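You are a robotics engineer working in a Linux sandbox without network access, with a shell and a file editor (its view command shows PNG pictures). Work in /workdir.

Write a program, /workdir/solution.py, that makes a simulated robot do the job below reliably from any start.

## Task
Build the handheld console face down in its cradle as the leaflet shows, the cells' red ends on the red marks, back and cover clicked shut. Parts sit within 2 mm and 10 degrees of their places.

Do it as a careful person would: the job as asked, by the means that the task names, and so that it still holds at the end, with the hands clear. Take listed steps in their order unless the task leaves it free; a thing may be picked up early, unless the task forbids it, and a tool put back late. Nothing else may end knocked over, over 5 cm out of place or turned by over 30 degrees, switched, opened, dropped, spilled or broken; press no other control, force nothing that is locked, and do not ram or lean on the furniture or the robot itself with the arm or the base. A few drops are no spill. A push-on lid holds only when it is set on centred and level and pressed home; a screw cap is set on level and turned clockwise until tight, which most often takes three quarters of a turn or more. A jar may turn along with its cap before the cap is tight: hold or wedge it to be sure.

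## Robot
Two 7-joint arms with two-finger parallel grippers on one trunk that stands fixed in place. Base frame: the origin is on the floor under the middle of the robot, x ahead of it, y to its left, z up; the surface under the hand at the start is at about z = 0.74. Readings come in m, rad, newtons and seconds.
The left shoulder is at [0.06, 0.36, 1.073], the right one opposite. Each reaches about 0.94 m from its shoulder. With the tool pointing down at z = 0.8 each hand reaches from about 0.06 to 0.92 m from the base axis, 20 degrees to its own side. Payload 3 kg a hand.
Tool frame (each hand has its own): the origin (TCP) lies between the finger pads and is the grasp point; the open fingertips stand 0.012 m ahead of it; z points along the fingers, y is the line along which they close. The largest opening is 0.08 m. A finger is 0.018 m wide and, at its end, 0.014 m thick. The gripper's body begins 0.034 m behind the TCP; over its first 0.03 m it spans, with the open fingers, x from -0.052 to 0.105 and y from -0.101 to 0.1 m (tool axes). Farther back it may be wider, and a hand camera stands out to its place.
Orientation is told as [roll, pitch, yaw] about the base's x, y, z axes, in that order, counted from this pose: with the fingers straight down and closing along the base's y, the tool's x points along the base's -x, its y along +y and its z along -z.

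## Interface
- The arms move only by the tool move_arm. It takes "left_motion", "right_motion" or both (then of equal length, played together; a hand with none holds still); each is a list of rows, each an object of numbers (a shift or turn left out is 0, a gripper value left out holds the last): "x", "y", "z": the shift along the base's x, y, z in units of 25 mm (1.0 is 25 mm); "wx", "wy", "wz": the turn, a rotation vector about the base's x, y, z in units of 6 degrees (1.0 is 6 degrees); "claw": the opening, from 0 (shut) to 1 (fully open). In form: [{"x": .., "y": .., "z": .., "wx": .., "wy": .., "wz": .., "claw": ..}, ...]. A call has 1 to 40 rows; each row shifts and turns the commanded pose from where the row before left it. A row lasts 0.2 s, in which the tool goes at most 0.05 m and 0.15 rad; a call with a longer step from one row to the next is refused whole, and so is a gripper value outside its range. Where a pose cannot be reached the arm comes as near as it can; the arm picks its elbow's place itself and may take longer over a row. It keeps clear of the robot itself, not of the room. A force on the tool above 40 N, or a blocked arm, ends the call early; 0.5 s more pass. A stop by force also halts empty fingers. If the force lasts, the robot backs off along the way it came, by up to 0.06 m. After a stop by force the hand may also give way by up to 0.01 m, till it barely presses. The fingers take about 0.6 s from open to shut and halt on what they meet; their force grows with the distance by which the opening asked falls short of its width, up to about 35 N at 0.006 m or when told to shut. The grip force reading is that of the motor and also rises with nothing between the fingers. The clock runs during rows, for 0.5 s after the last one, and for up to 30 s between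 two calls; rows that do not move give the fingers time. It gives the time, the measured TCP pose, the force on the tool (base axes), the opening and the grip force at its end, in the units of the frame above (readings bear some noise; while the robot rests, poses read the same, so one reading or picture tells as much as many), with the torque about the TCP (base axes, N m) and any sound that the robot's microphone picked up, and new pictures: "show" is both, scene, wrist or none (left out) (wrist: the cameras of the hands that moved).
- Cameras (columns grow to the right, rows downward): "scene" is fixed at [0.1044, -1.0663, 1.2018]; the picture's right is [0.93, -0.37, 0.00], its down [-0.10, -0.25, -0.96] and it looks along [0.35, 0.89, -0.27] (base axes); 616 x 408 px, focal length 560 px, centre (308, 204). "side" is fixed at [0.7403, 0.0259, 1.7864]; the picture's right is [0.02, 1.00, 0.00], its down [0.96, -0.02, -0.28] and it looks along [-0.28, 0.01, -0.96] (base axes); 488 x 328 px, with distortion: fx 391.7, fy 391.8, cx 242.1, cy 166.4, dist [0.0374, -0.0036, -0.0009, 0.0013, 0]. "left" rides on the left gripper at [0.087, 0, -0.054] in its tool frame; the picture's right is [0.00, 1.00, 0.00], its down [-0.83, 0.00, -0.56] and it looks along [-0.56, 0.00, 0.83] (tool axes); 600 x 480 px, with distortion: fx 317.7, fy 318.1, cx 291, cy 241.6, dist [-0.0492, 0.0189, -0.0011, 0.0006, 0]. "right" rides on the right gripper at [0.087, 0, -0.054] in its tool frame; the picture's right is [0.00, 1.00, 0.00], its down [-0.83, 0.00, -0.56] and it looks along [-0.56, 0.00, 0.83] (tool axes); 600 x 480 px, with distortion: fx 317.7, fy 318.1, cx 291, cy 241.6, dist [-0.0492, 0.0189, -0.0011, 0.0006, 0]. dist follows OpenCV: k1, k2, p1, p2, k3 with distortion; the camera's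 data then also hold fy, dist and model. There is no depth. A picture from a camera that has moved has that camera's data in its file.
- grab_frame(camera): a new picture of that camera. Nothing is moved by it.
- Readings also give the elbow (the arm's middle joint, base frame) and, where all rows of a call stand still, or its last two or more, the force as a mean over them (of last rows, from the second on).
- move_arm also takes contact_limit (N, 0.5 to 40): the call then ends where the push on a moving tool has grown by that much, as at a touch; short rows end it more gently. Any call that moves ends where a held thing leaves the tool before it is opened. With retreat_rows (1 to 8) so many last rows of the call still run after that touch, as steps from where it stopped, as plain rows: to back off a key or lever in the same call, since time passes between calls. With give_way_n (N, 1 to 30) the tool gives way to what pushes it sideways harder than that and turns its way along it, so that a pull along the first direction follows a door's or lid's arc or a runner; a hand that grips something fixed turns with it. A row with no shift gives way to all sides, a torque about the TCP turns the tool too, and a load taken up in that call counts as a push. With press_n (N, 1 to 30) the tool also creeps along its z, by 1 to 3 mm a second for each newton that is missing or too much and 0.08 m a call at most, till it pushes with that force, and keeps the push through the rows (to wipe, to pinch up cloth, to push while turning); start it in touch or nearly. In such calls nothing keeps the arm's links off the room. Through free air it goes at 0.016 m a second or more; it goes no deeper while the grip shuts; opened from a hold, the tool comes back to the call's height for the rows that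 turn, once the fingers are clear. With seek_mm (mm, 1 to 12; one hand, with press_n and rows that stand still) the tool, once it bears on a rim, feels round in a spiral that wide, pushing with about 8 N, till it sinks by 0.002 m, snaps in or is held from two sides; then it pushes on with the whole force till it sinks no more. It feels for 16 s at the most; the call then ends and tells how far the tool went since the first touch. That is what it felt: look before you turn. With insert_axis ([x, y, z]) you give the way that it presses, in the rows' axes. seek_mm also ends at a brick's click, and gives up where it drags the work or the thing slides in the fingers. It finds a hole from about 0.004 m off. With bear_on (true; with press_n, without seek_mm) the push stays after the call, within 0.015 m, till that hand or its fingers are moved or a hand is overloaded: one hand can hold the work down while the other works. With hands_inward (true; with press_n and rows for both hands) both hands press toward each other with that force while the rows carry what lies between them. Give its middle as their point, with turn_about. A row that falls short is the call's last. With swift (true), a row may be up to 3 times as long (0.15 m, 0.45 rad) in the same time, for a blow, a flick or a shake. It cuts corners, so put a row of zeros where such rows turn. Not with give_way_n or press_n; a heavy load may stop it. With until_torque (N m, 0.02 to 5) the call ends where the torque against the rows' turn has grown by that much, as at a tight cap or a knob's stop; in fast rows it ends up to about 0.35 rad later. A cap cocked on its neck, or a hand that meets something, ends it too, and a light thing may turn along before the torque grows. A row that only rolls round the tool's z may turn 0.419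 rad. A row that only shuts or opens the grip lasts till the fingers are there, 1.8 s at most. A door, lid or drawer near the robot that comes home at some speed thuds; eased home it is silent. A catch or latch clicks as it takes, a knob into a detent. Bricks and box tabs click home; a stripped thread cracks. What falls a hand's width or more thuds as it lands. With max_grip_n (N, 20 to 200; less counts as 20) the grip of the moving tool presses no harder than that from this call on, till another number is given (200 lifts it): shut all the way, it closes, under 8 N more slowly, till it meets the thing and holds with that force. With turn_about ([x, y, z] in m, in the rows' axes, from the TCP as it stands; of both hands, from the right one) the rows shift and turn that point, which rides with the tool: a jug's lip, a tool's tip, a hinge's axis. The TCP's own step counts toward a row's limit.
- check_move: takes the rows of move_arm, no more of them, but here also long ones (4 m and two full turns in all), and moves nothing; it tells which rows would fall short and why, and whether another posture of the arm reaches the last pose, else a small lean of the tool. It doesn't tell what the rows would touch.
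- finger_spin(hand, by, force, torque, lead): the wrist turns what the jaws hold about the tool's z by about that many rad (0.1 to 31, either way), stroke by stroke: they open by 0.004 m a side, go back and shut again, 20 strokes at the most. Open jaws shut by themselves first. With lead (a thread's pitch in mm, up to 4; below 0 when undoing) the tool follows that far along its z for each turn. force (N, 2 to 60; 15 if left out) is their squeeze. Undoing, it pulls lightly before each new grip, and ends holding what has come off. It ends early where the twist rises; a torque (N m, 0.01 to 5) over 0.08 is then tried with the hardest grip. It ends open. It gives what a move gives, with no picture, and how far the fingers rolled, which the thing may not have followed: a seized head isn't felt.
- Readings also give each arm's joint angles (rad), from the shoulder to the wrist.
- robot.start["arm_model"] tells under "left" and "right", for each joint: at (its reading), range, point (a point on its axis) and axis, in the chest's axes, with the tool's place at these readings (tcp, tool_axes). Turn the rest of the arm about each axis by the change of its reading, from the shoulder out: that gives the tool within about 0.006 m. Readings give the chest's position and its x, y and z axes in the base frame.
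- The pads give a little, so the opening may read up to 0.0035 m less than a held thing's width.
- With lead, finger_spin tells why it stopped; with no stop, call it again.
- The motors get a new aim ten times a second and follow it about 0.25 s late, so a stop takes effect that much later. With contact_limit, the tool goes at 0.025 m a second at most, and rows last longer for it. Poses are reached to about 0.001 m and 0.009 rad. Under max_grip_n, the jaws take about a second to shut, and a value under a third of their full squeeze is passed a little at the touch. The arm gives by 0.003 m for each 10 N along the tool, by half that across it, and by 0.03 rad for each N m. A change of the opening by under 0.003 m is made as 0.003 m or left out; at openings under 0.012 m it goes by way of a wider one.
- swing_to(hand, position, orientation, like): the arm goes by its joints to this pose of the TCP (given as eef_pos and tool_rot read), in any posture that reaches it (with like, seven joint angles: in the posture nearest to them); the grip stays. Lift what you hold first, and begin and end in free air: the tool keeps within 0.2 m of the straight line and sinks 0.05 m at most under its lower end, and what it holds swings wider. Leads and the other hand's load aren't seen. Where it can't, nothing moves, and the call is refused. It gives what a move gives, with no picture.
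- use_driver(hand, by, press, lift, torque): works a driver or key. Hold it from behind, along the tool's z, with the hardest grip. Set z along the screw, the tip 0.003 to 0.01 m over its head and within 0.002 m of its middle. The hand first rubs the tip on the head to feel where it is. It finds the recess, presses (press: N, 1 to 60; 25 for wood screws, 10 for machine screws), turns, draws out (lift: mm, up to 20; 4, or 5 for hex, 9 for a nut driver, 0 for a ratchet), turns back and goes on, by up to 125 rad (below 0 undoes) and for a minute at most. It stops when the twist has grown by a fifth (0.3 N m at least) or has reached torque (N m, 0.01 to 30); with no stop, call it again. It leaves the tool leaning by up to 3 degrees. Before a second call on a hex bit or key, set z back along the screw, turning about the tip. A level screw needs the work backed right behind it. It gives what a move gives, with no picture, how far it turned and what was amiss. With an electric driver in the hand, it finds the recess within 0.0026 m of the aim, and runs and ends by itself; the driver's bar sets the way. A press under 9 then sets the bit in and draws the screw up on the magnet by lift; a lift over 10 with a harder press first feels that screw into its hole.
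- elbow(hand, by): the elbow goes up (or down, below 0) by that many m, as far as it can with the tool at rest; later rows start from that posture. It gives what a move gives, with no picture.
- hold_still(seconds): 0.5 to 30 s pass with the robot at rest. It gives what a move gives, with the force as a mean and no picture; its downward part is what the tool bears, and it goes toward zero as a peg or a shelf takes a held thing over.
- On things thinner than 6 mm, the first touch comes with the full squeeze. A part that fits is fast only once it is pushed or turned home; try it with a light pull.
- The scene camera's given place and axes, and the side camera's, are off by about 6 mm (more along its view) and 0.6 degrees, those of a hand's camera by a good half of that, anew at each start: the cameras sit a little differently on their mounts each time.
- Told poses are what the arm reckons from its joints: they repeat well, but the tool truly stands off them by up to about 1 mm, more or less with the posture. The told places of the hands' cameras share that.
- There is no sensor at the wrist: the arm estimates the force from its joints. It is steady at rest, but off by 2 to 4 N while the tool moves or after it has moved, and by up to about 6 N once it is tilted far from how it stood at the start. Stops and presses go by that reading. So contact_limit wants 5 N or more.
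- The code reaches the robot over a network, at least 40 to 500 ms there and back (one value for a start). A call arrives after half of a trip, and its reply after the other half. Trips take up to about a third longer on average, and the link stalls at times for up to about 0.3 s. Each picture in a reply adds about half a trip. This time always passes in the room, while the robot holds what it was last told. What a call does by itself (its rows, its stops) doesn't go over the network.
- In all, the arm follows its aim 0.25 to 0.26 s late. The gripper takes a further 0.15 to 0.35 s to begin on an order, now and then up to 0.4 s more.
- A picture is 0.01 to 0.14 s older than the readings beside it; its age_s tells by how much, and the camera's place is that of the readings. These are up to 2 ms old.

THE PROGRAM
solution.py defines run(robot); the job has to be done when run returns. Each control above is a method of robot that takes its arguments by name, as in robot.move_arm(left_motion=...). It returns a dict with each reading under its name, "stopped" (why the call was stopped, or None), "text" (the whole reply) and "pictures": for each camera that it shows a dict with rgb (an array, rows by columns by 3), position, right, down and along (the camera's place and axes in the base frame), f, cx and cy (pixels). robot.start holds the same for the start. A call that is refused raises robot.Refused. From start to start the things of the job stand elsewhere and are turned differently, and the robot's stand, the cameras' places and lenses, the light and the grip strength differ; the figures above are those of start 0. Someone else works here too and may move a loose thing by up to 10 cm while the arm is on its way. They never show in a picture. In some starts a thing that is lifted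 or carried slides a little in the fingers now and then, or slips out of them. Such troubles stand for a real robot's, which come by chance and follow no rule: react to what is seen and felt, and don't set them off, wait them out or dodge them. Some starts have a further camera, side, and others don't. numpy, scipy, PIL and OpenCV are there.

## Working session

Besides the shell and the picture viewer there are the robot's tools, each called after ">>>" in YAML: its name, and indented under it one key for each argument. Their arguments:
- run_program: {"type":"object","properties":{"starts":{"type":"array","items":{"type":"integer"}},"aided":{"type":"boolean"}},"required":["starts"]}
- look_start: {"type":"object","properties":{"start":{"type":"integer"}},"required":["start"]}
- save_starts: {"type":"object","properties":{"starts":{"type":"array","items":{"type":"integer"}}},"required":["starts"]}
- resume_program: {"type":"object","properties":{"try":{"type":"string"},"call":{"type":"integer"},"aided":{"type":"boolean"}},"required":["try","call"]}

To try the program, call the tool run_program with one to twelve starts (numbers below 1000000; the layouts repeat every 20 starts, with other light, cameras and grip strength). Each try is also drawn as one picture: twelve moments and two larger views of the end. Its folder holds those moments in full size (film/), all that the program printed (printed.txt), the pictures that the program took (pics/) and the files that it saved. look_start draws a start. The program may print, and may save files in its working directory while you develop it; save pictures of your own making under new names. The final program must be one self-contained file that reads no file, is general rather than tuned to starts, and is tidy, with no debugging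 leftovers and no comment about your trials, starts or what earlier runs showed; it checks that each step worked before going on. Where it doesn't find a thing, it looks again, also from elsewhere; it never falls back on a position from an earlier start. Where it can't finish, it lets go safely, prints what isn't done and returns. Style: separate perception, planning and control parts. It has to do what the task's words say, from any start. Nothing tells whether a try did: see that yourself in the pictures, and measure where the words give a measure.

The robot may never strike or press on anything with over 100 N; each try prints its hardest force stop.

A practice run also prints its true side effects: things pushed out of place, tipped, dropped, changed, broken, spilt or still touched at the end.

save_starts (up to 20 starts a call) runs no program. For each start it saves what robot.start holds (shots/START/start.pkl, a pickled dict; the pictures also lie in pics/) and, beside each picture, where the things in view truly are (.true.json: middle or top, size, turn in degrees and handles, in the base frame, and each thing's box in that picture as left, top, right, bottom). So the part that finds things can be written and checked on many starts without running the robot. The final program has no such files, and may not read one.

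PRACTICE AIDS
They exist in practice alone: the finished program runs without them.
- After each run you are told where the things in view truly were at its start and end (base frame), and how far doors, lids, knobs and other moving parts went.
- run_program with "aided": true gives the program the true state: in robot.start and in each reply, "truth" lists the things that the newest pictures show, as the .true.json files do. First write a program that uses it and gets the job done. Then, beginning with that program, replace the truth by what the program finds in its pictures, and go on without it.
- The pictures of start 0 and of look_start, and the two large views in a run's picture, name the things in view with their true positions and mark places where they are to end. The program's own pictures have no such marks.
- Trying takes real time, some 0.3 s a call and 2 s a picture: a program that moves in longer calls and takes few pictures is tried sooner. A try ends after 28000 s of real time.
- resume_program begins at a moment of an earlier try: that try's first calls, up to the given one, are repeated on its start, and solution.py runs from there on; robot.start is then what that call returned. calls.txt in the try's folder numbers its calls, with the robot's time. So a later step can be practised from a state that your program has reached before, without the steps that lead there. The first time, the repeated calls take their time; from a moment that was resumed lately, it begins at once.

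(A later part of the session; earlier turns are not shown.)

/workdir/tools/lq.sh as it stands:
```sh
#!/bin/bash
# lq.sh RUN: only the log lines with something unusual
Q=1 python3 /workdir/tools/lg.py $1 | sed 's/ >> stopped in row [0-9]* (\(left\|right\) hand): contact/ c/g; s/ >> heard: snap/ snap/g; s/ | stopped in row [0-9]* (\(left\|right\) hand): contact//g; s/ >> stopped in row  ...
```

>>> run_program:
  starts: [121,129,130,131,132,133,134,135,136,137,138,139]
  aided: true

```text
start 121: the program ran to its end; ended at 1757 s after 624 calls; force stops 0; side effects: none; picture: runs/049_start121/film.png
truly, at the start (base frame, m): cross key middle [0.512, -0.396, 0.759], turned -168.0 degrees; round key middle [0.616, -0.04, 0.759], turned 13.0 degrees; round key middle [0.571, -0.392, 0.759], turned 82.0 degrees; start key strip middle [0.607, -0.149, 0.759], turned 141.0 degrees; shoulder key middle [0.599, -0.104, 0.759], turned 80.0 degrees; shoulder key middle [0.57, -0.304, 0.759], turned 51.0 degrees; rubber pad middle [0.672, -0.239, 0.764], turned -90.0 degrees; rubber pad middle [0.672, -0.339, 0.764], turned -90.0 degrees; screen module middle [0.757, -0.249, 0.764], turned -90.0 degrees; loudspeaker middle [0.831, -0.359, 0.744], turned 104.0 degrees; circuit board middle [0.642, 0.171, 0.767], turned -90.0 degrees; back shell middle [0.779, 0.232, 0.765], turned 13.0 degrees; penlight cell middle [0.546, 0.116, 0.766], turned -90.0 degrees; penlight cell middle [0.546, 0.026, 0.766], turned -90.0 degrees; cell cover middle [0.517, 0.274, 0.763], turned -117.0 degrees; handheld project board middle [0.657, -0.059, 0.754], turned -90.0 degrees
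truly, at the end (base frame, m): cross key middle [0.692, -0.114, 0.763], turned -179.0 degrees; round key middle [0.686, -0.014, 0.763], turned 125.0 degrees; start key strip middle [0.661, -0.06, 0.763], turned 90.0 degrees; shoulder key middle [0.726, -0.006, 0.768], turned -90.0 degrees; shoulder key middle [0.726, -0.114, 0.768], turned -91.0 degrees; rubber pad middle [0.692, -0.114, 0.77], turned -88.0 degrees; rubber pad middle [0.692, -0.006, 0.77], turned -88.0 degrees; screen module middle [0.696, -0.06, 0.766], turned -90.0 degrees; loudspeaker middle [0.663, -0.005, 0.767], turned -115.0 degrees; circuit board middle [0.688, -0.06, 0.778], turned -90.0 degrees; back shell middle [0.688, -0.06, 0.786], turned -90.0 degrees; penlight cell middle [0.679, -0.06, 0.793], turned 90.0 degrees; penlight cell middle [0.697, -0.06, 0.793], turned -90.0 degrees; cell cover middle [0.688, -0.06, 0.795], turned -90.0 degrees; patch lead middle [0.556, 0.501, 0.743]; patch lead middle [0.555, -0.556, 0.743]
The console is built.
15 parts, t 1756.6 setbacks 2

start 129: the program ran to its end; ended at 1687 s after 708 calls; force stops 0; side effects: none; picture: runs/049_start129/film.png
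truly, at the start (base frame, m): cross key middle [0.407, 0.037, 0.759], turned 176.0 degrees; round key middle [0.451, -0.032, 0.759], turned -23.0 degrees; round key middle [0.405, 0.202, 0.759], turned -35.0 degrees; start key strip middle [0.517, -0.158, 0.759], turned -104.0 degrees; shoulder key middle [0.395, -0.245, 0.754], turned 168.0 degrees; shoulder key middle [0.465, 0.047, 0.759], turned -137.0 degrees; rubber pad middle [0.572, -0.089, 0.764], turned -90.0 degrees; rubber pad middle [0.572, -0.189, 0.764], turned -90.0 degrees; screen module middle [0.657, -0.099, 0.764], turned -90.0 degrees; loudspeaker middle [0.69, -0.236, 0.758], turned 96.0 degrees; circuit board middle [0.542, 0.321, 0.767], turned -90.0 degrees; back shell middle [0.647, 0.321, 0.765], turned -90.0 degrees; penlight cell middle [0.446, 0.266, 0.766], turned -90.0 degrees; penlight cell middle [0.446, 0.176, 0.766], turned -90.0 degrees; cell cover middle [0.45, 0.348, 0.763], turned 136.0 degrees; front shell middle [0.587, 0.091, 0.77], turned -90.0 degrees
truly, at the end (base frame, m): cross key middle [0.591, 0.037, 0.763], turned -180.0 degrees; start key strip middle [0.56, 0.091, 0.763], turned -90.0 degrees; rubber pad middle [0.591, 0.037, 0.77], turned -88.0 degrees; rubber pad middle [0.591, 0.145, 0.77], turned -88.0 degrees; screen module middle [0.595, 0.091, 0.766], turned -90.0 degrees; loudspeaker middle [0.562, 0.146, 0.767], turned 129.0 degrees; circuit board middle [0.587, 0.091, 0.778], turned -90.0 degrees; back shell middle [0.587, 0.091, 0.786], turned -90.0 degrees; penlight cell middle [0.578, 0.091, 0.793], turned 90.0 degrees; penlight cell middle [0.596, 0.091, 0.793], turned -90.0 degrees; cell cover middle [0.587, 0.091, 0.795], turned 90.0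 degrees; patch lead middle [0.455, -0.475, 0.743]; patch lead middle [0.455, 0.583, 0.743]; patch lead middle [0.455, -0.406, 0.743]; monitor plug middle [0.551, -0.497, 0.746], turned -90.0 degrees; monitor plug middle [0.551, -0.455, 0.746], turned -90.0 degrees
The console is built.
15 parts, t 1686.7 setbacks 5

start 130: the program ran to its end; ended at 1555 s after 616 calls; force stops 0; side effects: none; picture: runs/049_start130/film.png
truly, at the start (base frame, m): cross key middle [0.475, -0.257, 0.759], turned -127.0 degrees; round key middle [0.417, 0.038, 0.759], turned 170.0 degrees; round key middle [0.49, 0.038, 0.759], turned -70.0 degrees; start key strip middle [0.516, -0.028, 0.759], turned -124.0 degrees; shoulder key middle [0.558, -0.297, 0.745], turned -3.0 degrees; shoulder key middle [0.394, -0.064, 0.744], turned 89.0 degrees; rubber pad middle [0.572, -0.089, 0.764], turned -90.0 degrees; rubber pad middle [0.572, -0.189, 0.764], turned -90.0 degrees; screen module middle [0.657, -0.099, 0.764], turned -90.0 degrees; loudspeaker middle [0.707, -0.279, 0.744], turned -9.0 degrees; circuit board middle [0.542, 0.321, 0.767], turned -90.0 degrees; back shell middle [0.647, 0.321, 0.765], turned -90.0 degrees; penlight cell middle [0.446, 0.266, 0.766], turned -90.0 degrees; penlight cell middle [0.446, 0.176, 0.766], turned -90.0 degrees; cell cover middle [0.438, 0.394, 0.763], turned 83.0 degrees; front shell middle [0.587, 0.091, 0.77], turned -90.0 degrees
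truly, at the end (base frame, m): cross key middle [0.592, 0.036, 0.763], turned -90.0 degrees; round key middle [0.598, 0.153, 0.763], turned 170.0 degrees; round key middle [0.585, 0.137, 0.763], turned -74.0 degrees; start key strip middle [0.561, 0.09, 0.763], turned -90.0 degrees; shoulder key middle [0.626, 0.145, 0.768], turned -90.0 degrees; shoulder key middle [0.627, 0.037, 0.768], turned -90.0 degrees; rubber pad middle [0.592, 0.036, 0.77], turned -89.0 degrees; rubber pad middle [0.592, 0.145, 0.77], turned -88.0 degrees; screen module middle [0.595, 0.091, 0.766], turned -90.0 degrees; loudspeaker middle [0.563, 0.146, 0.767], turned 171.0 degrees; circuit board middle [0.587, 0.091, 0.778], turned -90.0 degrees; back shell middle [0.587, 0.091, 0.786], turned -90.0 degrees; penlight cell middle [0.597, 0.091, 0.793], turned -90.0 degrees; penlight cell middle [0.579, 0.091, 0.793], turned 90.0 degrees; cell cover middle [0.587, 0.091, 0.795], turned 90.0 degrees; patch lead middle [0.455, -0.475, 0.743]
The console is built.
15 parts, t 1555.2 setbacks 0

start 131: the program ran to its end; ended at 1601 s after 632 calls; force stops 0; side effects: none; picture: runs/049_start131/film.png
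truly, at the start (base frame, m): cross key middle [0.577, -0.154, 0.759], turned -109.0 degrees; round key middle [0.65, -0.151, 0.759], turned 29.0 degrees; round key middle [0.565, -0.097, 0.759], turned 14.0 degrees; start key strip middle [0.547, -0.343, 0.744], turned -90.0 degrees; shoulder key middle [0.565, 0.034, 0.759], turned -104.0 degrees; shoulder key middle [0.664, -0.321, 0.759], turned 37.0 degrees; rubber pad middle [0.722, -0.239, 0.764], turned -90.0 degrees; rubber pad middle [0.722, -0.339, 0.764], turned -90.0 degrees; screen module middle [0.807, -0.249, 0.764], turned -90.0 degrees; loudspeaker middle [0.773, -0.184, 0.758], turned -65.0 degrees; circuit board middle [0.692, 0.171, 0.767], turned -90.0 degrees; back shell middle [0.825, 0.233, 0.765], turned 158.0 degrees; penlight cell middle [0.596, 0.116, 0.766], turned -90.0 degrees; penlight cell middle [0.596, 0.026, 0.766], turned -90.0 degrees; cell cover middle [0.54, 0.206, 0.759], turned 115.0 degrees; front shell middle [0.737, -0.059, 0.77], turned -90.0 degrees
truly, at the end (base frame, m): cross key middle [0.742, -0.113, 0.763], turned -89.0 degrees; round key middle [0.748, 0.003, 0.763], turned 35.0 degrees; round key middle [0.735, -0.013, 0.763], turned 20.0 degrees; start key strip middle [0.71, -0.059, 0.763], turned -89.0 degrees; shoulder key middle [0.777, -0.112, 0.768], turned -90.0 degrees; shoulder key middle [0.776, -0.005, 0.768], turned -89.0 degrees; rubber pad middle [0.742, -0.113, 0.77], turned -89.0 degrees; rubber pad middle [0.741, -0.005, 0.77], turned -88.0 degrees; screen module middle [0.745, -0.059, 0.766], turned -89.0 degrees; loudspeaker middle [0.712, -0.004, 0.767], turned -53.0 degrees; circuit board middle [0.737, -0.059, 0.778], turned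 -89.0 degrees; back shell middle [0.737, -0.059, 0.786], turned -89.0 degrees; penlight cell middle [0.746, -0.059, 0.793], turned -89.0 degrees; penlight cell middle [0.728, -0.059, 0.793], turned 91.0 degrees; cell cover middle [0.737, -0.059, 0.795], turned 91.0 degrees; patch lead middle [0.605, -0.556, 0.743]
The console is built.
15 parts, t 1601.3 setbacks 2

start 132: the program ran to its end; ended at 1547 s after 619 calls; force stops 0; side effects: none; picture: runs/049_start132/film.png
truly, at the start (base frame, m): cross key middle [0.488, -0.009, 0.745], turned -169.0 degrees; round key middle [0.601, -0.365, 0.759], turned 101.0 degrees; round key middle [0.576, -0.146, 0.759], turned 144.0 degrees; start key strip middle [0.587, -0.067, 0.759], turned -133.0 degrees; shoulder key middle [0.564, -0.334, 0.759], turned -173.0 degrees; shoulder key middle [0.479, -0.36, 0.744], turned 94.0 degrees; rubber pad middle [0.672, -0.189, 0.764], turned -90.0 degrees; rubber pad middle [0.672, -0.289, 0.764], turned -90.0 degrees; screen module middle [0.757, -0.199, 0.764], turned -90.0 degrees; loudspeaker middle [0.718, -0.395, 0.744], turned -20.0 degrees; circuit board middle [0.642, 0.221, 0.767], turned -90.0 degrees; back shell middle [0.755, 0.22, 0.765], turned -90.0 degrees; penlight cell middle [0.546, 0.166, 0.766], turned -90.0 degrees; penlight cell middle [0.546, 0.076, 0.766], turned -90.0 degrees; cell cover middle [0.488, 0.163, 0.759], turned 161.0 degrees; patch lead middle [0.555, -0.506, 0.743]
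truly, at the end (base frame, m): cross key middle [0.691, -0.063, 0.763], turned 89.0 degrees; start key strip middle [0.66, -0.01, 0.763], turned -90.0 degrees; rubber pad middle [0.691, -0.064, 0.77], turned -89.0 degrees; rubber pad middle [0.692, 0.045, 0.77], turned -89.0 degrees; screen module middle [0.695, -0.009, 0.766], turned -90.0 degrees; loudspeaker middle [0.662, 0.045, 0.767], turned 22.0 degrees; circuit board middle [0.688, -0.01, 0.778], turned -90.0 degrees; back shell middle [0.687, -0.009, 0.786], turned -90.0 degrees; penlight cell middle [0.696, -0.009, 0.793], turned -90.0 degrees; penlight cell middle [0.678, -0.009, 0.793], turned 90.0 degrees; cell cover middle [0.687, -0.009, 0.795], turned 90.0 degrees; patch lead middle [0.555, 0.483, 0.743]; patch lead middle [0.555, -0.506, 0.743]; patch lead middle [0.556, 0.551, 0.743]; patch lead middle [0.556, -0.575, 0.743]; power plug middle [0.649, 0.504, 0.746], turned -90.0 degrees
The console is built.
15 parts, t 1546.6 setbacks 1

start 133: the program ran to its end; ended at 1657 s after 646 calls; force stops 0; side effects: none; picture: runs/049_start133/film.png
truly, at the start (base frame, m): cross key middle [0.534, 0.09, 0.745], turned 85.0 degrees; round key middle [0.595, -0.067, 0.759], turned 59.0 degrees; round key middle [0.67, -0.235, 0.759], turned 112.0 degrees; start key strip middle [0.555, -0.06, 0.759], turned -42.0 degrees; shoulder key middle [0.656, 0.062, 0.759], turned 80.0 degrees; shoulder key middle [0.539, -0.167, 0.745], turned 71.0 degrees; rubber pad middle [0.722, -0.089, 0.764], turned -90.0 degrees; rubber pad middle [0.722, -0.189, 0.764], turned -90.0 degrees; screen module middle [0.807, -0.099, 0.764], turned -90.0 degrees; loudspeaker middle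 [0.799, -0.258, 0.758], turned -166.0 degrees; circuit board middle [0.692, 0.321, 0.767], turned -90.0 degrees; back shell middle [0.785, 0.314, 0.765], turned -88.0 degrees; penlight cell middle [0.596, 0.266, 0.766], turned -90.0 degrees; penlight cell middle [0.596, 0.176, 0.766], turned -90.0 degrees; cell cover middle [0.651, 0.433, 0.763], turned -169.0 degrees; front shell middle [0.737, 0.091, 0.77], turned -90.0 degrees
truly, at the end (base frame, m): cross key middle [0.741, 0.038, 0.763], turned 90.0 degrees; round key middle [0.735, 0.138, 0.763], turned 145.0 degrees; start key strip middle [0.711, 0.091, 0.763], turned -90.0 degrees; shoulder key middle [0.776, 0.146, 0.768], turned -90.0 degrees; shoulder key middle [0.776, 0.038, 0.768], turned -90.0 degrees; rubber pad middle [0.742, 0.038, 0.77], turned -90.0 degrees; rubber pad middle [0.742, 0.146, 0.77], turned -88.0 degrees; screen module middle [0.746, 0.092, 0.766], turned -90.0 degrees; loudspeaker middle [0.713, 0.146, 0.767], turned -116.0 degrees; circuit board middle [0.737, 0.092, 0.778], turned -90.0 degrees; back shell middle [0.738, 0.092, 0.786], turned -90.0 degrees; penlight cell middle [0.729, 0.092, 0.793], turned 90.0 degrees; penlight cell middle [0.747, 0.092, 0.793], turned -90.0 degrees; cell cover middle [0.738, 0.092, 0.795], turned 90.0 degrees; patch lead middle [0.606, -0.475, 0.743]; patch lead middle [0.605, 0.583, 0.743]
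The console is built.
15 parts, t 1656.9 setbacks 4

start 134: the program ran to its end; ended at 1354 s after 588 calls; force stops 0; side effects: none; picture: runs/049_start134/film.png
truly, at the start (base frame, m): cross key middle [0.491, 0.132, 0.759], turned 118.0 degrees; round key middle [0.411, -0.172, 0.759], turned -88.0 degrees; round key middle [0.434, -0.009, 0.759], turned -100.0 degrees; start key strip middle [0.486, -0.334, 0.744], turned 177.0 degrees; shoulder key middle [0.48, -0.05, 0.759], turned 93.0 degrees; shoulder key middle [0.413, 0.067, 0.759], turned 27.0 degrees; rubber pad middle [0.572, -0.139, 0.764], turned -90.0 degrees; rubber pad middle [0.572, -0.239, 0.764], turned -90.0 degrees; screen module middle [0.657, -0.149, 0.764], turned -90.0 degrees; loudspeaker middle [0.691, -0.262, 0.758], turned -69.0 degrees; circuit board middle [0.542, 0.271, 0.767], turned -90.0 degrees; back shell middle [0.636, 0.336, 0.765], turned -97.0 degrees; penlight cell middle [0.446, 0.216, 0.766], turned -90.0 degrees; penlight cell middle [0.446, 0.126, 0.766], turned -90.0 degrees; cell cover middle [0.395, 0.288, 0.761], turned 152.0 degrees; front shell middle [0.587, 0.041, 0.77], turned -90.0 degrees
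truly, at the end (base frame, m): start key strip middle [0.56, 0.041, 0.763], turned -90.0 degrees; shoulder key middle [0.626, -0.013, 0.768], turned -91.0 degrees; rubber pad middle [0.591, -0.012, 0.77], turned -89.0 degrees; rubber pad middle [0.592, 0.095, 0.77], turned -90.0 degrees; screen module middle [0.595, 0.041, 0.766], turned -90.0 degrees; loudspeaker middle [0.563, 0.096, 0.767], turned -33.0 degrees; circuit board middle [0.587, 0.042, 0.778], turned -91.0 degrees; back shell middle [0.588, 0.041, 0.786], turned -90.0 degrees; penlight cell middle [0.597, 0.041, 0.793], turned -90.0 degrees; penlight cell middle [0.578, 0.041, 0.793], turned 90.0 degrees; cell cover middle [0.588, 0.041, 0.795], turned 90.0 degrees; patch lead middle [0.455, 0.533, 0.743]; patch lead middle [0.456, -0.525, 0.743]; patch lead middle [0.455, -0.456, 0.743]; power plug middle [0.549, 0.512, 0.746], turned -90.0 degrees; monitor plug middle [0.551, -0.505, 0.746], turned -90.0 degrees
The console is built.
15 parts, t 1354.4 setbacks 1

start 135: the program ran to its end; ended at 1439 s after 518 calls; force stops 0; side effects: none; picture: runs/049_start135/film.png
truly, at the start (base frame, m): cross key middle [0.676, -0.289, 0.745], turned -17.0 degrees; round key middle [0.497, 0.127, 0.759], turned 107.0 degrees; round key middle [0.441, 0.135, 0.759], turned -179.0 degrees; start key strip middle [0.445, -0.007, 0.759], turned 100.0 degrees; shoulder key middle [0.44, -0.385, 0.744], turned -52.0 degrees; shoulder key middle [0.383, -0.055, 0.759], turned 6.0 degrees; rubber pad middle [0.522, -0.189, 0.764], turned -90.0 degrees; rubber pad middle [0.522, -0.289, 0.764], turned -90.0 degrees; screen module middle [0.607, -0.199, 0.764], turned -90.0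 degrees; loudspeaker middle [0.566, -0.135, 0.758], turned 91.0 degrees; circuit board middle [0.492, 0.221, 0.767], turned -90.0 degrees; back shell middle [0.597, 0.221, 0.765], turned -90.0 degrees; penlight cell middle [0.396, 0.166, 0.766], turned -90.0 degrees; penlight cell middle [0.396, 0.076, 0.766], turned -90.0 degrees; cell cover middle [0.397, 0.35, 0.763], turned 0.0 degrees; front shell middle [0.537, -0.009, 0.77], turned -90.0 degrees
truly, at the end (base frame, m): cross key middle [0.541, -0.064, 0.763], turned 0.0 degrees; start key strip middle [0.511, -0.009, 0.763], turned 90.0 degrees; shoulder key middle [0.576, -0.063, 0.768], turned -90.0 degrees; shoulder key middle [0.576, 0.044, 0.768], turned -91.0 degrees; rubber pad middle [0.541, -0.064, 0.77], turned -90.0 degrees; rubber pad middle [0.542, 0.044, 0.77], turned -89.0 degrees; screen module middle [0.546, -0.009, 0.766], turned -91.0 degrees; loudspeaker middle [0.513, 0.045, 0.767], turned 108.0 degrees; circuit board middle [0.538, -0.009, 0.778], turned -90.0 degrees; back shell middle [0.538, -0.01, 0.786], turned -90.0 degrees; penlight cell middle [0.529, -0.01, 0.793], turned 89.0 degrees; penlight cell middle [0.547, -0.01, 0.793], turned -89.0 degrees; cell cover middle [0.538, -0.01, 0.795], turned -90.0 degrees; patch lead middle [0.405, -0.506, 0.743]; patch lead middle [0.405, 0.483, 0.743]; patch lead middle [0.406, 0.551, 0.743]
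The console is built.
15 parts, t 1438.4 setbacks 0

start 136: the program ran to its end; ended at 1354 s after 576 calls; force stops 0; side effects: none; picture: runs/049_start136/film.png
truly, at the start (base frame, m): cross key middle [0.571, -0.296, 0.759], turned -28.0 degrees; round key middle [0.624, -0.191, 0.759], turned 133.0 degrees; round key middle [0.553, 0.01, 0.759], turned 123.0 degrees; start key strip middle [0.663, -0.207, 0.759], turned -117.0 degrees; shoulder key middle [0.659, 0.023, 0.759], turned -72.0 degrees; shoulder key middle [0.626, -0.056, 0.759], turned -82.0 degrees; rubber pad middle [0.722, -0.139, 0.764], turned -90.0 degrees; rubber pad middle [0.722, -0.239, 0.764], turned -90.0 degrees; screen module middle [0.807, -0.149, 0.764], turned -90.0 degrees; loudspeaker middle [0.813, -0.329, 0.744], turned 14.0 degrees; circuit board middle [0.692, 0.271, 0.767], turned -90.0 degrees; back shell middle [0.821, 0.326, 0.765], turned -4.0 degrees; penlight cell middle [0.596, 0.216, 0.766], turned -90.0 degrees; penlight cell middle [0.596, 0.126, 0.766], turned -90.0 degrees; cell cover middle [0.678, 0.396, 0.763], turned 35.0 degrees; patch lead middle [0.605, -0.456, 0.743]
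truly, at the end (base frame, m): cross key middle [0.741, -0.014, 0.763], turned 0.0 degrees; round key middle [0.749, 0.103, 0.763], turned 149.0 degrees; round key middle [0.736, 0.087, 0.763], turned 146.0 degrees; start key strip middle [0.71, 0.041, 0.763], turned -90.0 degrees; shoulder key middle [0.776, 0.094, 0.768], turned -90.0 degrees; shoulder key middle [0.776, -0.014, 0.768], turned -90.0 degrees; rubber pad middle [0.74, -0.013, 0.77], turned -90.0 degrees; rubber pad middle [0.742, 0.095, 0.77], turned -90.0 degrees; screen module middle [0.745, 0.041, 0.766], turned -90.0 degrees; loudspeaker middle [0.713, 0.096, 0.767], turned 76.0 degrees; circuit board middle [0.737, 0.041, 0.778], turned -90.0 degrees; back shell middle [0.737, 0.041, 0.786], turned -90.0 degrees; penlight cell middle [0.746, 0.041, 0.793], turned -90.0 degrees; penlight cell middle [0.728, 0.041, 0.793], turned 89.0 degrees; cell cover middle [0.737, 0.041, 0.795], turned 90.0 degrees; patch lead middle [0.605, 0.533, 0.743]
The console is built.
15 parts, t 1354.1 setbacks 0

start 137: the program ran to its end; ended at 1116 s after 461 calls; force stops 0; side effects: none; picture: runs/049_start137/film.png
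truly, at the start (base frame, m): cross key middle [0.506, -0.028, 0.759], turned 140.0 degrees; round key middle [0.465, 0.309, 0.759], turned -32.0 degrees; round key middle [0.459, 0.279, 0.759], turned 55.0 degrees; start key strip middle [0.509, -0.21, 0.759], turned -57.0 degrees; shoulder key middle [0.512, 0.124, 0.759], turned -46.0 degrees; shoulder key middle [0.435, -0.275, 0.744], turned 175.0 degrees; rubber pad middle [0.622, -0.089, 0.764], turned -90.0 degrees; rubber pad middle [0.622, -0.189, 0.764], turned -90.0 degrees; screen module middle [0.707, -0.099, 0.764], turned -90.0 degrees; loudspeaker middle [0.623, -0.265, 0.758], turned 52.0 degrees; circuit board middle [0.592, 0.321, 0.767], turned -90.0 degrees; back shell middle [0.697, 0.321, 0.765], turned -90.0 degrees; penlight cell middle [0.496, 0.266, 0.766], turned -90.0 degrees; penlight cell middle [0.496, 0.176, 0.766], turned -90.0 degrees; cell cover middle [0.473, 0.365, 0.763], turned 167.0 degrees; phono plug middle [0.599, -0.385, 0.746], turned -90.0 degrees
truly, at the end (base frame, m): cross key middle [0.642, 0.037, 0.763], turned 180.0 degrees; start key strip middle [0.61, 0.091, 0.763], turned -90.0 degrees; shoulder key middle [0.676, 0.038, 0.768], turned -90.0 degrees; rubber pad middle [0.641, 0.037, 0.77], turned -89.0 degrees; rubber pad middle [0.642, 0.145, 0.77], turned -88.0 degrees; screen module middle [0.645, 0.091, 0.766], turned -90.0 degrees; loudspeaker middle [0.613, 0.146, 0.767], turned 86.0 degrees; circuit board middle [0.638, 0.091, 0.778], turned -90.0 degrees; back shell middle [0.638, 0.092, 0.786], turned -90.0 degrees; penlight cell middle [0.629, 0.092, 0.793], turned 90.0 degrees; cell cover middle [0.638, 0.092, 0.795], turned 90.0 degrees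; patch lead middle [0.506, -0.475, 0.743]; patch lead middle [0.505, 0.583, 0.743]; patch lead middle [0.505, -0.406, 0.743]; patch lead middle [0.506, 0.651, 0.743]; monitor plug middle [0.601, -0.497, 0.746], turned -90.0 degrees
The console is built.
15 parts, t 1116.1 setbacks 0

start 138: the program ran to its end; ended at 1484 s after 622 calls; force stops 0; side effects: none; picture: runs/049_start138/film.png
truly, at the start (base frame, m): cross key middle [0.445, -0.191, 0.752], turned -2.0 degrees; round key middle [0.565, -0.127, 0.759], turned -167.0 degrees; round key middle [0.466, -0.264, 0.759], turned 93.0 degrees; start key strip middle [0.526, -0.222, 0.759], turned 149.0 degrees; shoulder key middle [0.438, -0.079, 0.748], turned 173.0 degrees; shoulder key middle [0.534, -0.259, 0.759], turned -33.0 degrees; rubber pad middle [0.622, -0.089, 0.764], turned -90.0 degrees; rubber pad middle [0.622, -0.189, 0.764], turned -90.0 degrees; screen module middle [0.707, -0.099, 0.764], turned -90.0 degrees; loudspeaker middle [0.65, -0.286, 0.748], turned 171.0 degrees; circuit board middle [0.592, 0.321, 0.767], turned -90.0 degrees; back shell middle [0.736, 0.409, 0.765], turned 58.0 degrees; penlight cell middle [0.496, 0.266, 0.766], turned -90.0 degrees; penlight cell middle [0.496, 0.176, 0.766], turned -90.0 degrees; cell cover middle [0.443, 0.448, 0.756], turned -126.0 degrees; front shell middle [0.637, 0.091, 0.77], turned -90.0 degrees
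truly, at the end (base frame, m): cross key middle [0.642, 0.036, 0.763], turned 0.0 degrees; start key strip middle [0.611, 0.09, 0.763], turned 90.0 degrees; shoulder key middle [0.676, 0.036, 0.768], turned -90.0 degrees; shoulder key middle [0.676, 0.145, 0.768], turned -89.0 degrees; rubber pad middle [0.641, 0.037, 0.77], turned -89.0 degrees; rubber pad middle [0.642, 0.145, 0.77], turned -89.0 degrees; screen module middle [0.646, 0.091, 0.766], turned -90.0 degrees; circuit board middle [0.638, 0.09, 0.778], turned -90.0 degrees; back shell middle [0.638, 0.091, 0.786], turned -90.0 degrees; penlight cell middle [0.647, 0.091, 0.793], turned -90.0 degrees; penlight cell middle [0.629, 0.091, 0.793], turned 90.0 degrees; cell cover middle [0.638, 0.091, 0.795], turned 90.0 degrees; patch lead middle [0.505, -0.475, 0.743]; patch lead middle [0.505, 0.583, 0.743]; patch lead middle [0.505, -0.406, 0.743]; patch lead middle [0.506, 0.651, 0.743]
The console is built.
15 parts, t 1484.1 setbacks 2

start 139: the program ran to its end; ended at 1214 s after 515 calls; force stops 0; side effects: none; picture: runs/049_start139/film.png
truly, at the start (base frame, m): cross key middle [0.481, -0.192, 0.759], turned -146.0 degrees; round key middle [0.467, 0.064, 0.759], turned 150.0 degrees; round key middle [0.563, -0.166, 0.759], turned -40.0 degrees; start key strip middle [0.568, -0.059, 0.759], turned -118.0 degrees; shoulder key middle [0.579, -0.275, 0.759], turned -3.0 degrees; shoulder key middle [0.512, -0.364, 0.759], turned 88.0 degrees; rubber pad middle [0.622, -0.239, 0.764], turned -90.0 degrees; rubber pad middle [0.622, -0.339, 0.764], turned -90.0 degrees; screen module middle [0.707, -0.249, 0.764], turned -90.0 degrees; loudspeaker middle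 [0.617, -0.174, 0.758], turned -154.0 degrees; circuit board middle [0.592, 0.171, 0.767], turned -90.0 degrees; back shell middle [0.697, 0.171, 0.765], turned -90.0 degrees; penlight cell middle [0.496, 0.116, 0.766], turned -90.0 degrees; penlight cell middle [0.496, 0.026, 0.766], turned -90.0 degrees; cell cover middle [0.451, 0.281, 0.762], turned 138.0 degrees; front shell middle [0.637, -0.059, 0.77], turned -90.0 degrees
truly, at the end (base frame, m): cross key middle [0.642, -0.113, 0.763], turned -180.0 degrees; round key middle [0.648, 0.002, 0.763], turned 130.0 degrees; start key strip middle [0.61, -0.06, 0.763], turned -90.0 degrees; shoulder key middle [0.677, -0.113, 0.768], turned -90.0 degrees; shoulder key middle [0.676, -0.005, 0.768], turned -89.0 degrees; rubber pad middle [0.642, -0.113, 0.77], turned -89.0 degrees; rubber pad middle [0.642, -0.005, 0.77], turned -88.0 degrees; screen module middle [0.646, -0.059, 0.766], turned -90.0 degrees; loudspeaker middle [0.613, -0.005, 0.767], turned -132.0 degrees; circuit board middle [0.638, -0.059, 0.778], turned -90.0 degrees; back shell middle [0.638, -0.059, 0.786], turned -90.0 degrees; penlight cell middle [0.629, -0.059, 0.793], turned 90.0 degrees; penlight cell middle [0.647, -0.059, 0.793], turned -90.0 degrees; cell cover middle [0.638, -0.059, 0.795], turned 90.0 degrees; patch lead middle [0.506, 0.501, 0.743]; patch lead middle [0.505, -0.556, 0.743]
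The console is built.
15 parts, t 1213.5 setbacks 2
```

```bash
cd /workdir; bash tools/lq.sh 049 700
```

```text
== 049_start121
246.7 CROSS KEY: SEATR 0>0 d9.0 LEFT_TOOL [SETBACK the part did not get where it should] SEATR 0>0 d9.0 ok
591.2 LOUDSPEAK: seen(144,-299,-13 t180 s0.56 w2.7) restR 12>48 d0.2 [SHORT right [ 881.2 -345.8  846.5] [ 0.61 -1.23  5.22  0.37 -0.29  0.12] -31 [0.014, 1.086, -0.01, 0.998, 0.093, 0.852, -0.311]] [SHORT right [ 831.3 -356.4  775.5] [-0.4   1.49 -5.19 -0.3   0.24 -0.39] -30 [0.026, 1.014, -0.035, 1.328, 0.133, 0.606, -0.351]] seen(-123,-56,3 t115 s0.47 w1.5) restR 25>48 d0.0 SEATR 0>0 d5.7 ok
976.0 BACK SHEL: SEATL 0>0 d0.0 LEFT_TOOL [SETBACK the part did not get where it should] SEATL 0>0 d0.0 c CHECK(-0.1,-0.1,1.2|-0,0,0|0.55) c snap ok
== 049_start129
189.6 RED KEY: SEATR 0>0 d9.0 HOVER[1.17, 0.06, 1.38, -0.22, 0.08, 0.0, 0.37] c [SETBACK the part has slid in the fingers] SEATR 0>0 d9.0 ok
333.4 LEFT SHOU: SEATR 0>0 d4.0 HOVER[0.58, 0.01, 0.95, 0.16, 0.71, 0.04, 0.41] c [SETBACK the part has slid in the fingers] seen(-126,-39,-1 t90 s0.57 w2.6) restR 30>42 d0.7 LIFT[0.01, 0.08, -2.17, 0.51, -0.46, -0.29, 0.45] seen(-116,-44,-1 t96 s0.42 w1.7) restR 36>30 d0.0 LIFT[-0.0, 0.0, -2.12, 0.48, -0.05, -0.41, 0.39] seen(-120,-40,-1 t90 s0.41 w1.9) restL 36>12 d0.0 [SHORT left [474.66  43.88 809.  ] [ 17.17 -15.5   33.49   0.06   0.2   -0.13] 40 [0.468, 0.531, 0.155, 2.573, -0.026, -0.574, -0.129]] [SHORT left [472.26  47.48 810.6 ] [ 16.07 -12.99   1.6    0.11   0.62  -0.5 ] 41 [0.459, 0.517, 0.157, 2.587, -0.037, -0.567, -0.12]] [SHORT left [471.26  47.58 808.4 ] [ 15.07 -12.89  37.9
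770.3 RIGHT SHO: seen(-188,-335,-10 t53 s0.55 w1.6) [cannot follow right] [cannot follow right] [cannot follow right] [cannot follow right] [cannot follow right] [cannot follow right] [cannot follow right] [cannot follow right] [cannot follow right] [cannot follow right] [cannot follow right] [cannot follow right] [cannot follow right] restR 36>18 d0.0 tight LIFT[-0.01, 0.14, 0.36, 0.09, 0.04, -0.08, 0.2] SEATR 0>0 d0.0 ok
1113.0 PURPLE PA: SEATR 0>0 d6.8 LEFT_TOOL ok
1165.4 CIRCUIT B: SEATL 0>0 d0.0 LEFT_TOOL [SETBACK the part did not get where it should] seen(-36,165,1 t6 s0.60 w3.8) SEATL 6>0 d0.0 ok
1351.7 NEAR CELL: rescL 0>0 d0.0 tight LEFT_TOOL [SETBACK the part did not get where it should] rescL 0>0 d0.0 tight SEATL 0>0 d5.6 CHECK(-0.3,0.3,7.0|0,-1,1|0.50) c snap ok
== 049_start130
366.8 RIGHT SHO: seen(-188,-154,-15 t90 s0.49 w2.6) restR 18>48 d0.0 seen(-149,-101,5 t180 s0.57 w3.5) restR 48>30 d0.9 seen(-133,-65,-1 t90 s0.49 w2.5) restR 30>24 d0.0 seen(-132,-66,4 t180 s0.54 w3.2) restL 24>42 d0.0 LIFT[0.01, -0.11, -3.25, 0.46, -0.07, -0.25, 0.46] seen(-118,-47,-1 t90 s0.42 w2.1) restL 18>24 d0.0 seen(-120,-50,-1 t90 s0.52 w2.8) restR 30>42 d0.7 seen(-122,-49,5 t180 s0.52 w3.2) restR 24>30 d0.7 seen(-122,-50,-1 t90 s0.50 w2.8) restR 18>12 d0.0 seen(-113,-46,-0 t91 s0.59 w3.2) restL 49>30 d0.0 SEATL 0>0 d0.0 ok
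== 049_start131
150.2 BLUE KEY: [nothing at [-0.  0. 12.]] SEATR 0>0 d3.7 ok
346.6 LEFT SHOU: restR 0>0 d0.0 LEFT_TOOL [SETBACK the part did not get where it should] seen(-53,-289,-2 t90 s0.45 w2.4) restR 0>0 d0.0 seen(-150,-45,-1 t92 s0.53 w2.7) restR 44>30 d0.7 SEATL 10>10 d2.4 ok
526.6 RIGHT SHO: restL 0>0 d0.0 LIFT[0.01, -0.02, -2.11, -1.22, -0.06, 0.73, 0.53] SEATR 0>0 d0.0 ok
634.5 START KEY: [nothing at [ 147.03 -215.42  -13.  ]] seen(39,-115,-2 t124 s0.15 w-2.1) seen(-186,-284,-18 t72 s0.52 w2.1) restR 12>48 d0.0 SEATR 0>0 d9.5 ok
1245.6 NEAR CELL: SEATR 0>0 d5.6 HOVER[0.59, -0.01, 0.42, -0.28, -0.22, 0.36, 0.51] CHECK(-0.1,0.3,6.7|-0,0,-0|0.50) snap ok
1337.4 FAR CELL: SEATR 0>0 d5.6 HOVER[0.08, 0.12, 1.02, -0.4, 0.77, -0.47, 0.49] [SETBACK the part has slid in the fingers] SEATR 0>0 d5.6 CHECK(-0.2,0.3,6.8|0,7,0|0.46) c snap ok
== 049_start132
146.1 BLUE KEY: seen(-110,-137,-2 t0 s0.19 w0.1) [nothing at [-0.  0. 12.]] SEATR 0>0 d8.1 ok
377.9 LEFT SHOU: seen(-214,-352,-14 t92 s0.51 w2.8) restR 20>48 d0.0 seen(-102,-140,-0 t101 s0.57 w2.4) restR 23>42 d0.0 LIFT[-0.0, -0.11, -2.78, 0.35, 0.12, -0.31, 0.47] seen(-150,-128,5 t180 s0.52 w3.0) restR 48>30 d0.9 seen(-149,-134,-1 t90 s0.44 w2.2) restR 18>24 d0.0 seen(-150,-132,-1 t90 s0.47 w2.7) restL 30>42 d0.7 SEATL 0>0 d4.0 ok
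838.5 SCREEN: SEATR 0>0 d3.1 HOVER[0.36, -0.01, 1.36, 0.6, 0.16, 0.22, 0.39] [SETBACK the part has slid in the fingers] SEATR 0>0 d3.1 HOVER[0.39, 0.02, 0.57, -0.06, 1.74, 0.12, 0.67] ok
== 049_start133
144.6 BLUE KEY: seen(-65,-326,-7 t0 s0.20 w-0.0) [nothing at [-0. -0. 12.]] SEATL 0>0 d8.1 ok
497.8 RIGHT SHO: restL 24>24 d0.0 tight restL 0>0 d0.0 restL 0>0 d0.0 seen(-101,-120,-5 t0 s0.39 w1.5) SEATL 0>0 d0.0 ok
738.0 LOUDSPEAK: restR 0>0 d0.0 LEFT_TOOL [SETBACK the part did not get where it should] SEATL 4>0 d5.7 LEFT_TOOL [SETBACK the part did not get where it should] ok
1152.3 CIRCUIT B: SEATL 0>0 d0.0 LIFT[0.02, -0.12, 2.37, -0.07, -0.09, 0.21, 0.18] HOVER[0.48, 0.12, 1.15, 0.52, -0.25, -0.19, 0.27] [SETBACK the part has slid in the fingers] SEATL 0>0 d0.0 ok
1252.3 BACK SHEL: SEATL 0>0 d0.0 LEFT_TOOL [SETBACK the part did not get where it should] SEATL 0>0 d0.0 ok snap ok
1470.2 FAR CELL: SEATL 0>0 d5.6 HOVER[-0.04, -0.11, -0.57, 0.36, -0.38, -0.31, 0.52] CHECK(-0.2,0.2,7.5|0,-0,0|0.44) c snap ok
== 049_start134
806.1 PURPLE PA: SEATR 0>0 d6.8 LEFT_TOOL ok
1111.7 FAR CELL: SEATL 0>0 d5.6 HOVER[1.02, -0.03, 1.78, 0.73, 0.35, -0.06, 0.43] [SETBACK the part has slid in the fingers] SEATL 0>0 d5.6 CHECK(-0.2,0.1,7.2|1,-0,1|0.43) c snap ok
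== 049_start135
197.7 RED KEY: SEATR 5>5 d8.6 CHECK(1.3,-0.6,-0.2|-3,-5,-0|0.19) seen(10,63,3 t24 s0.64 w1.9) [drawing [-2.76  1.15 -0.  ] [ 1.2 -0.7  2. ]] [drawn [0.6 0.1 2.2]] ok
855.4 PURPLE PA: SEATR 0>0 d6.8 LIFT[-0.05, 0.21, -2.24, -0.75, 1.65, 0.88, 0.38] CHECK(-0.1,0.4,3.9|0,1,1|0.45) ok
== 049_start136
254.0 CROSS KEY: SEATR 0>0 d9.0 CHECK(0.7,0.7,7.1|4,-2,-1|0.39) c [drawing [-0.52 -0.38 -0.  ] [-1.1 -0.4  3.1]] [drawn [-1.  -0.6  3.2]] CHECK(0.8,1.3,7.0|5,-2,-1|0.40) c [drawing [-0.63 -0.88 -0.  ] [-0.3 -0.3  2.4]] [drawn [-0.5  0.4  2.5]] CHECK(-0.6,1.3,7.3|5,0,1|0.37) restR 5>0 d0.0 SEATR 0>0 d9.0 ok
== 049_start137
== 049_start138
411.2 RIGHT SHO: seen(-199,-164,-13 t89 s0.52 w1.7) restL 17>0 d0.0 seen(-122,-94,-2 t90 s0.55 w3.4) restL 48>24 d0.0 LEFT_TOOL [SETBACK the part did not get where it should] seen(-111,-90,-2 t90 s0.50 w3.1) restL 36>30 d0.0 SEATL 0>0 d0.0 ok
812.3 TEAL PAD: restR 0>0 d0.6 LEFT_TOOL SEATR 0>0 d6.0 ok
1014.2 BACK SHEL: SEATL 0>0 d0.0 HOVER[1.03, -0.05, 3.02, 0.1, -0.84, 0.08, 0.37] c [SETBACK the part has slid in the fingers] SEATL 0>0 d0.0 CHECK(0.3,0.1,1.4|-0,-0,-0|0.56) c snap ok
== 049_start139
935.9 FAR CELL: SEATL 0>0 d5.6 HOVER[1.57, 0.02, 1.95, 0.36, -0.24, -0.9, 0.51] [SETBACK the part has slid in the fingers] SEATL 0>0 d5.6 CHECK(-0.3,0.4,7.0|0,1,0|0.48) c snap ok
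1065.7 COVER: seen(-183,340,-7 t20 s0.65 w4.0) restL 20>0 d0.0 [SETBACK the place is taken] seen(-183,340,-8 t20 s0.65 w3.8) restL 20>0 d0.0 SEATL 0>0 d0.0 CHECK(0.5,-0.3,1.4|-0,0,0|0.41) snap ok
```

```bash
cd /workdir; cat > solution.py <<'E'
def run(robot):
    print([l for l in robot.start['text'].split('\n') if not l.startswith(('left','right','chest'))])
E
```

```text
(no output)
```

>>> resume_program:
  try: "048_start121"
  call: 312

```text
start 121: the program ran to its end; ended at 803 s after 0 calls; force stops 1, the hardest at 40 N; side effects: none; picture: runs/050_start121/film.png
truly, at the start (base frame, m): cross key middle [0.512, -0.396, 0.759], turned -168.0 degrees; round key middle [0.616, -0.04, 0.759], turned 13.0 degrees; round key middle [0.571, -0.392, 0.759], turned 82.0 degrees; start key strip middle [0.607, -0.149, 0.759], turned 141.0 degrees; shoulder key middle [0.599, -0.104, 0.759], turned 80.0 degrees; shoulder key middle [0.57, -0.304, 0.759], turned 51.0 degrees; rubber pad middle [0.672, -0.239, 0.764], turned -90.0 degrees; rubber pad middle [0.672, -0.339, 0.764], turned -90.0 degrees; screen module middle [0.757, -0.249, 0.764], turned -90.0 degrees; loudspeaker middle [0.831, -0.359, 0.744], turned 104.0 degrees; circuit board middle [0.642, 0.171, 0.767], turned -90.0 degrees; back shell middle [0.779, 0.232, 0.765], turned 13.0 degrees; penlight cell middle [0.546, 0.116, 0.766], turned -90.0 degrees; penlight cell middle [0.546, 0.026, 0.766], turned -90.0 degrees; cell cover middle [0.517, 0.274, 0.763], turned -117.0 degrees; handheld project board middle [0.657, -0.059, 0.754], turned -90.0 degrees
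truly, at the end (base frame, m): cross key middle [0.691, -0.113, 0.763], turned 180.0 degrees; round key middle [0.698, 0.003, 0.763], turned 15.0 degrees; round key middle [0.686, -0.013, 0.763], turned 110.0 degrees; start key strip middle [0.66, -0.058, 0.763], turned 90.0 degrees; shoulder key middle [0.726, -0.005, 0.768], turned -90.0 degrees; shoulder key middle [0.725, -0.113, 0.768], turned -91.0 degrees; rubber pad middle [0.672, -0.239, 0.764], turned -90.0 degrees; rubber pad middle [0.672, -0.339, 0.764], turned -90.0 degrees; screen module middle [0.757, -0.249, 0.764], turned -90.0 degrees; loudspeaker middle [0.566, -0.099, 0.762], turned 163.0 degrees; circuit board middle [0.642, 0.171, 0.767], turned -90.0 degrees; back shell middle [0.779, 0.232, 0.765], turned 13.0 degrees; penlight cell middle [0.546, 0.116, 0.766], turned -90.0 degrees; penlight cell middle [0.546, 0.026, 0.766], turned -90.0 degrees; cell cover middle [0.517, 0.274, 0.763], turned -117.0 degrees; handheld project board middle [0.657, -0.059, 0.754], turned -90.0 degrees
['t: 802.8', 'stops so far: 1, the hardest at 40 N']
```

>>> resume_program:
  try: "048_start121"
  call: 273

```text
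start 121: the program ran to its end; ended at 699 s after 0 calls; force stops 1, the hardest at 40 N; side effects: pocket speaker is still touched; picture: runs/051_start121/film.png
truly, at the start (base frame, m): cross key middle [0.512, -0.396, 0.759], turned -168.0 degrees; round key middle [0.616, -0.04, 0.759], turned 13.0 degrees; round key middle [0.571, -0.392, 0.759], turned 82.0 degrees; start key strip middle [0.607, -0.149, 0.759], turned 141.0 degrees; shoulder key middle [0.599, -0.104, 0.759], turned 80.0 degrees; shoulder key middle [0.57, -0.304, 0.759], turned 51.0 degrees; rubber pad middle [0.672, -0.239, 0.764], turned -90.0 degrees; rubber pad middle [0.672, -0.339, 0.764], turned -90.0 degrees; screen module middle [0.757, -0.249, 0.764], turned -90.0 degrees; loudspeaker middle [0.831, -0.359, 0.744], turned 104.0 degrees; circuit board middle [0.642, 0.171, 0.767], turned -90.0 degrees; back shell middle [0.779, 0.232, 0.765], turned 13.0 degrees; penlight cell middle [0.546, 0.116, 0.766], turned -90.0 degrees; penlight cell middle [0.546, 0.026, 0.766], turned -90.0 degrees; cell cover middle [0.517, 0.274, 0.763], turned -117.0 degrees; handheld project board middle [0.657, -0.059, 0.754], turned -90.0 degrees
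truly, at the end (base frame, m): cross key middle [0.691, -0.113, 0.763], turned 180.0 degrees; round key middle [0.698, 0.003, 0.763], turned 15.0 degrees; round key middle [0.686, -0.013, 0.763], turned 110.0 degrees; start key strip middle [0.66, -0.058, 0.763], turned 90.0 degrees; shoulder key middle [0.726, -0.005, 0.768], turned -90.0 degrees; shoulder key middle [0.725, -0.113, 0.768], turned -91.0 degrees; rubber pad middle [0.672, -0.239, 0.764], turned -90.0 degrees; rubber pad middle [0.672, -0.339, 0.764], turned -90.0 degrees; screen module middle [0.757, -0.249, 0.764], turned -90.0 degrees; loudspeaker middle [0.566, -0.115, 0.759], turned 17.0 degrees; circuit board middle [0.642, 0.171, 0.767], turned -90.0 degrees; back shell middle [0.779, 0.232, 0.765], turned 13.0 degrees; penlight cell middle [0.546, 0.116, 0.766], turned -90.0 degrees; penlight cell middle [0.546, 0.026, 0.766], turned -90.0 degrees; cell cover middle [0.517, 0.274, 0.763], turned -117.0 degrees; handheld project board middle [0.657, -0.059, 0.754], turned -90.0 degrees
['t: 698.5', 'stops so far: 1, the hardest at 40 N']
```

>>> resume_program:
  try: "048_start121"
  call: 245

```text
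start 121: the program ran to its end; ended at 610 s after 0 calls; force stops 1, the hardest at 40 N; side effects: none; picture: runs/052_start121/film.png
truly, at the start (base frame, m): cross key middle [0.512, -0.396, 0.759], turned -168.0 degrees; round key middle [0.616, -0.04, 0.759], turned 13.0 degrees; round key middle [0.571, -0.392, 0.759], turned 82.0 degrees; start key strip middle [0.607, -0.149, 0.759], turned 141.0 degrees; shoulder key middle [0.599, -0.104, 0.759], turned 80.0 degrees; shoulder key middle [0.57, -0.304, 0.759], turned 51.0 degrees; rubber pad middle [0.672, -0.239, 0.764], turned -90.0 degrees; rubber pad middle [0.672, -0.339, 0.764], turned -90.0 degrees; screen module middle [0.757, -0.249, 0.764], turned -90.0 degrees; loudspeaker middle [0.831, -0.359, 0.744], turned 104.0 degrees; circuit board middle [0.642, 0.171, 0.767], turned -90.0 degrees; back shell middle [0.779, 0.232, 0.765], turned 13.0 degrees; penlight cell middle [0.546, 0.116, 0.766], turned -90.0 degrees; penlight cell middle [0.546, 0.026, 0.766], turned -90.0 degrees; cell cover middle [0.517, 0.274, 0.763], turned -117.0 degrees; handheld project board middle [0.657, -0.059, 0.754], turned -90.0 degrees
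truly, at the end (base frame, m): cross key middle [0.691, -0.113, 0.763], turned 180.0 degrees; round key middle [0.698, 0.003, 0.763], turned 15.0 degrees; round key middle [0.686, -0.013, 0.763], turned 110.0 degrees; start key strip middle [0.66, -0.058, 0.763], turned 90.0 degrees; shoulder key middle [0.726, -0.005, 0.768], turned -90.0 degrees; shoulder key middle [0.725, -0.113, 0.768], turned -91.0 degrees; rubber pad middle [0.672, -0.239, 0.764], turned -90.0 degrees; rubber pad middle [0.672, -0.339, 0.764], turned -90.0 degrees; screen module middle [0.757, -0.249, 0.764], turned -90.0 degrees; loudspeaker middle [0.831, -0.359, 0.744], turned 104.0 degrees; circuit board middle [0.642, 0.171, 0.767], turned -90.0 degrees; back shell middle [0.779, 0.232, 0.765], turned 13.0 degrees; penlight cell middle [0.546, 0.116, 0.766], turned -90.0 degrees; penlight cell middle [0.546, 0.026, 0.766], turned -90.0 degrees; cell cover middle [0.517, 0.274, 0.763], turned -117.0 degrees; handheld leaflet middle [0.915, -0.089, 0.873], turned -91.0 degrees
['t: 609.8', 'stops so far: 1, the hardest at 40 N', 'stopped in row 12 (right hand): the force on the tool passed its limit at 40 N (the readings are from after the stop); the commanded pose is now the measured one']
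```

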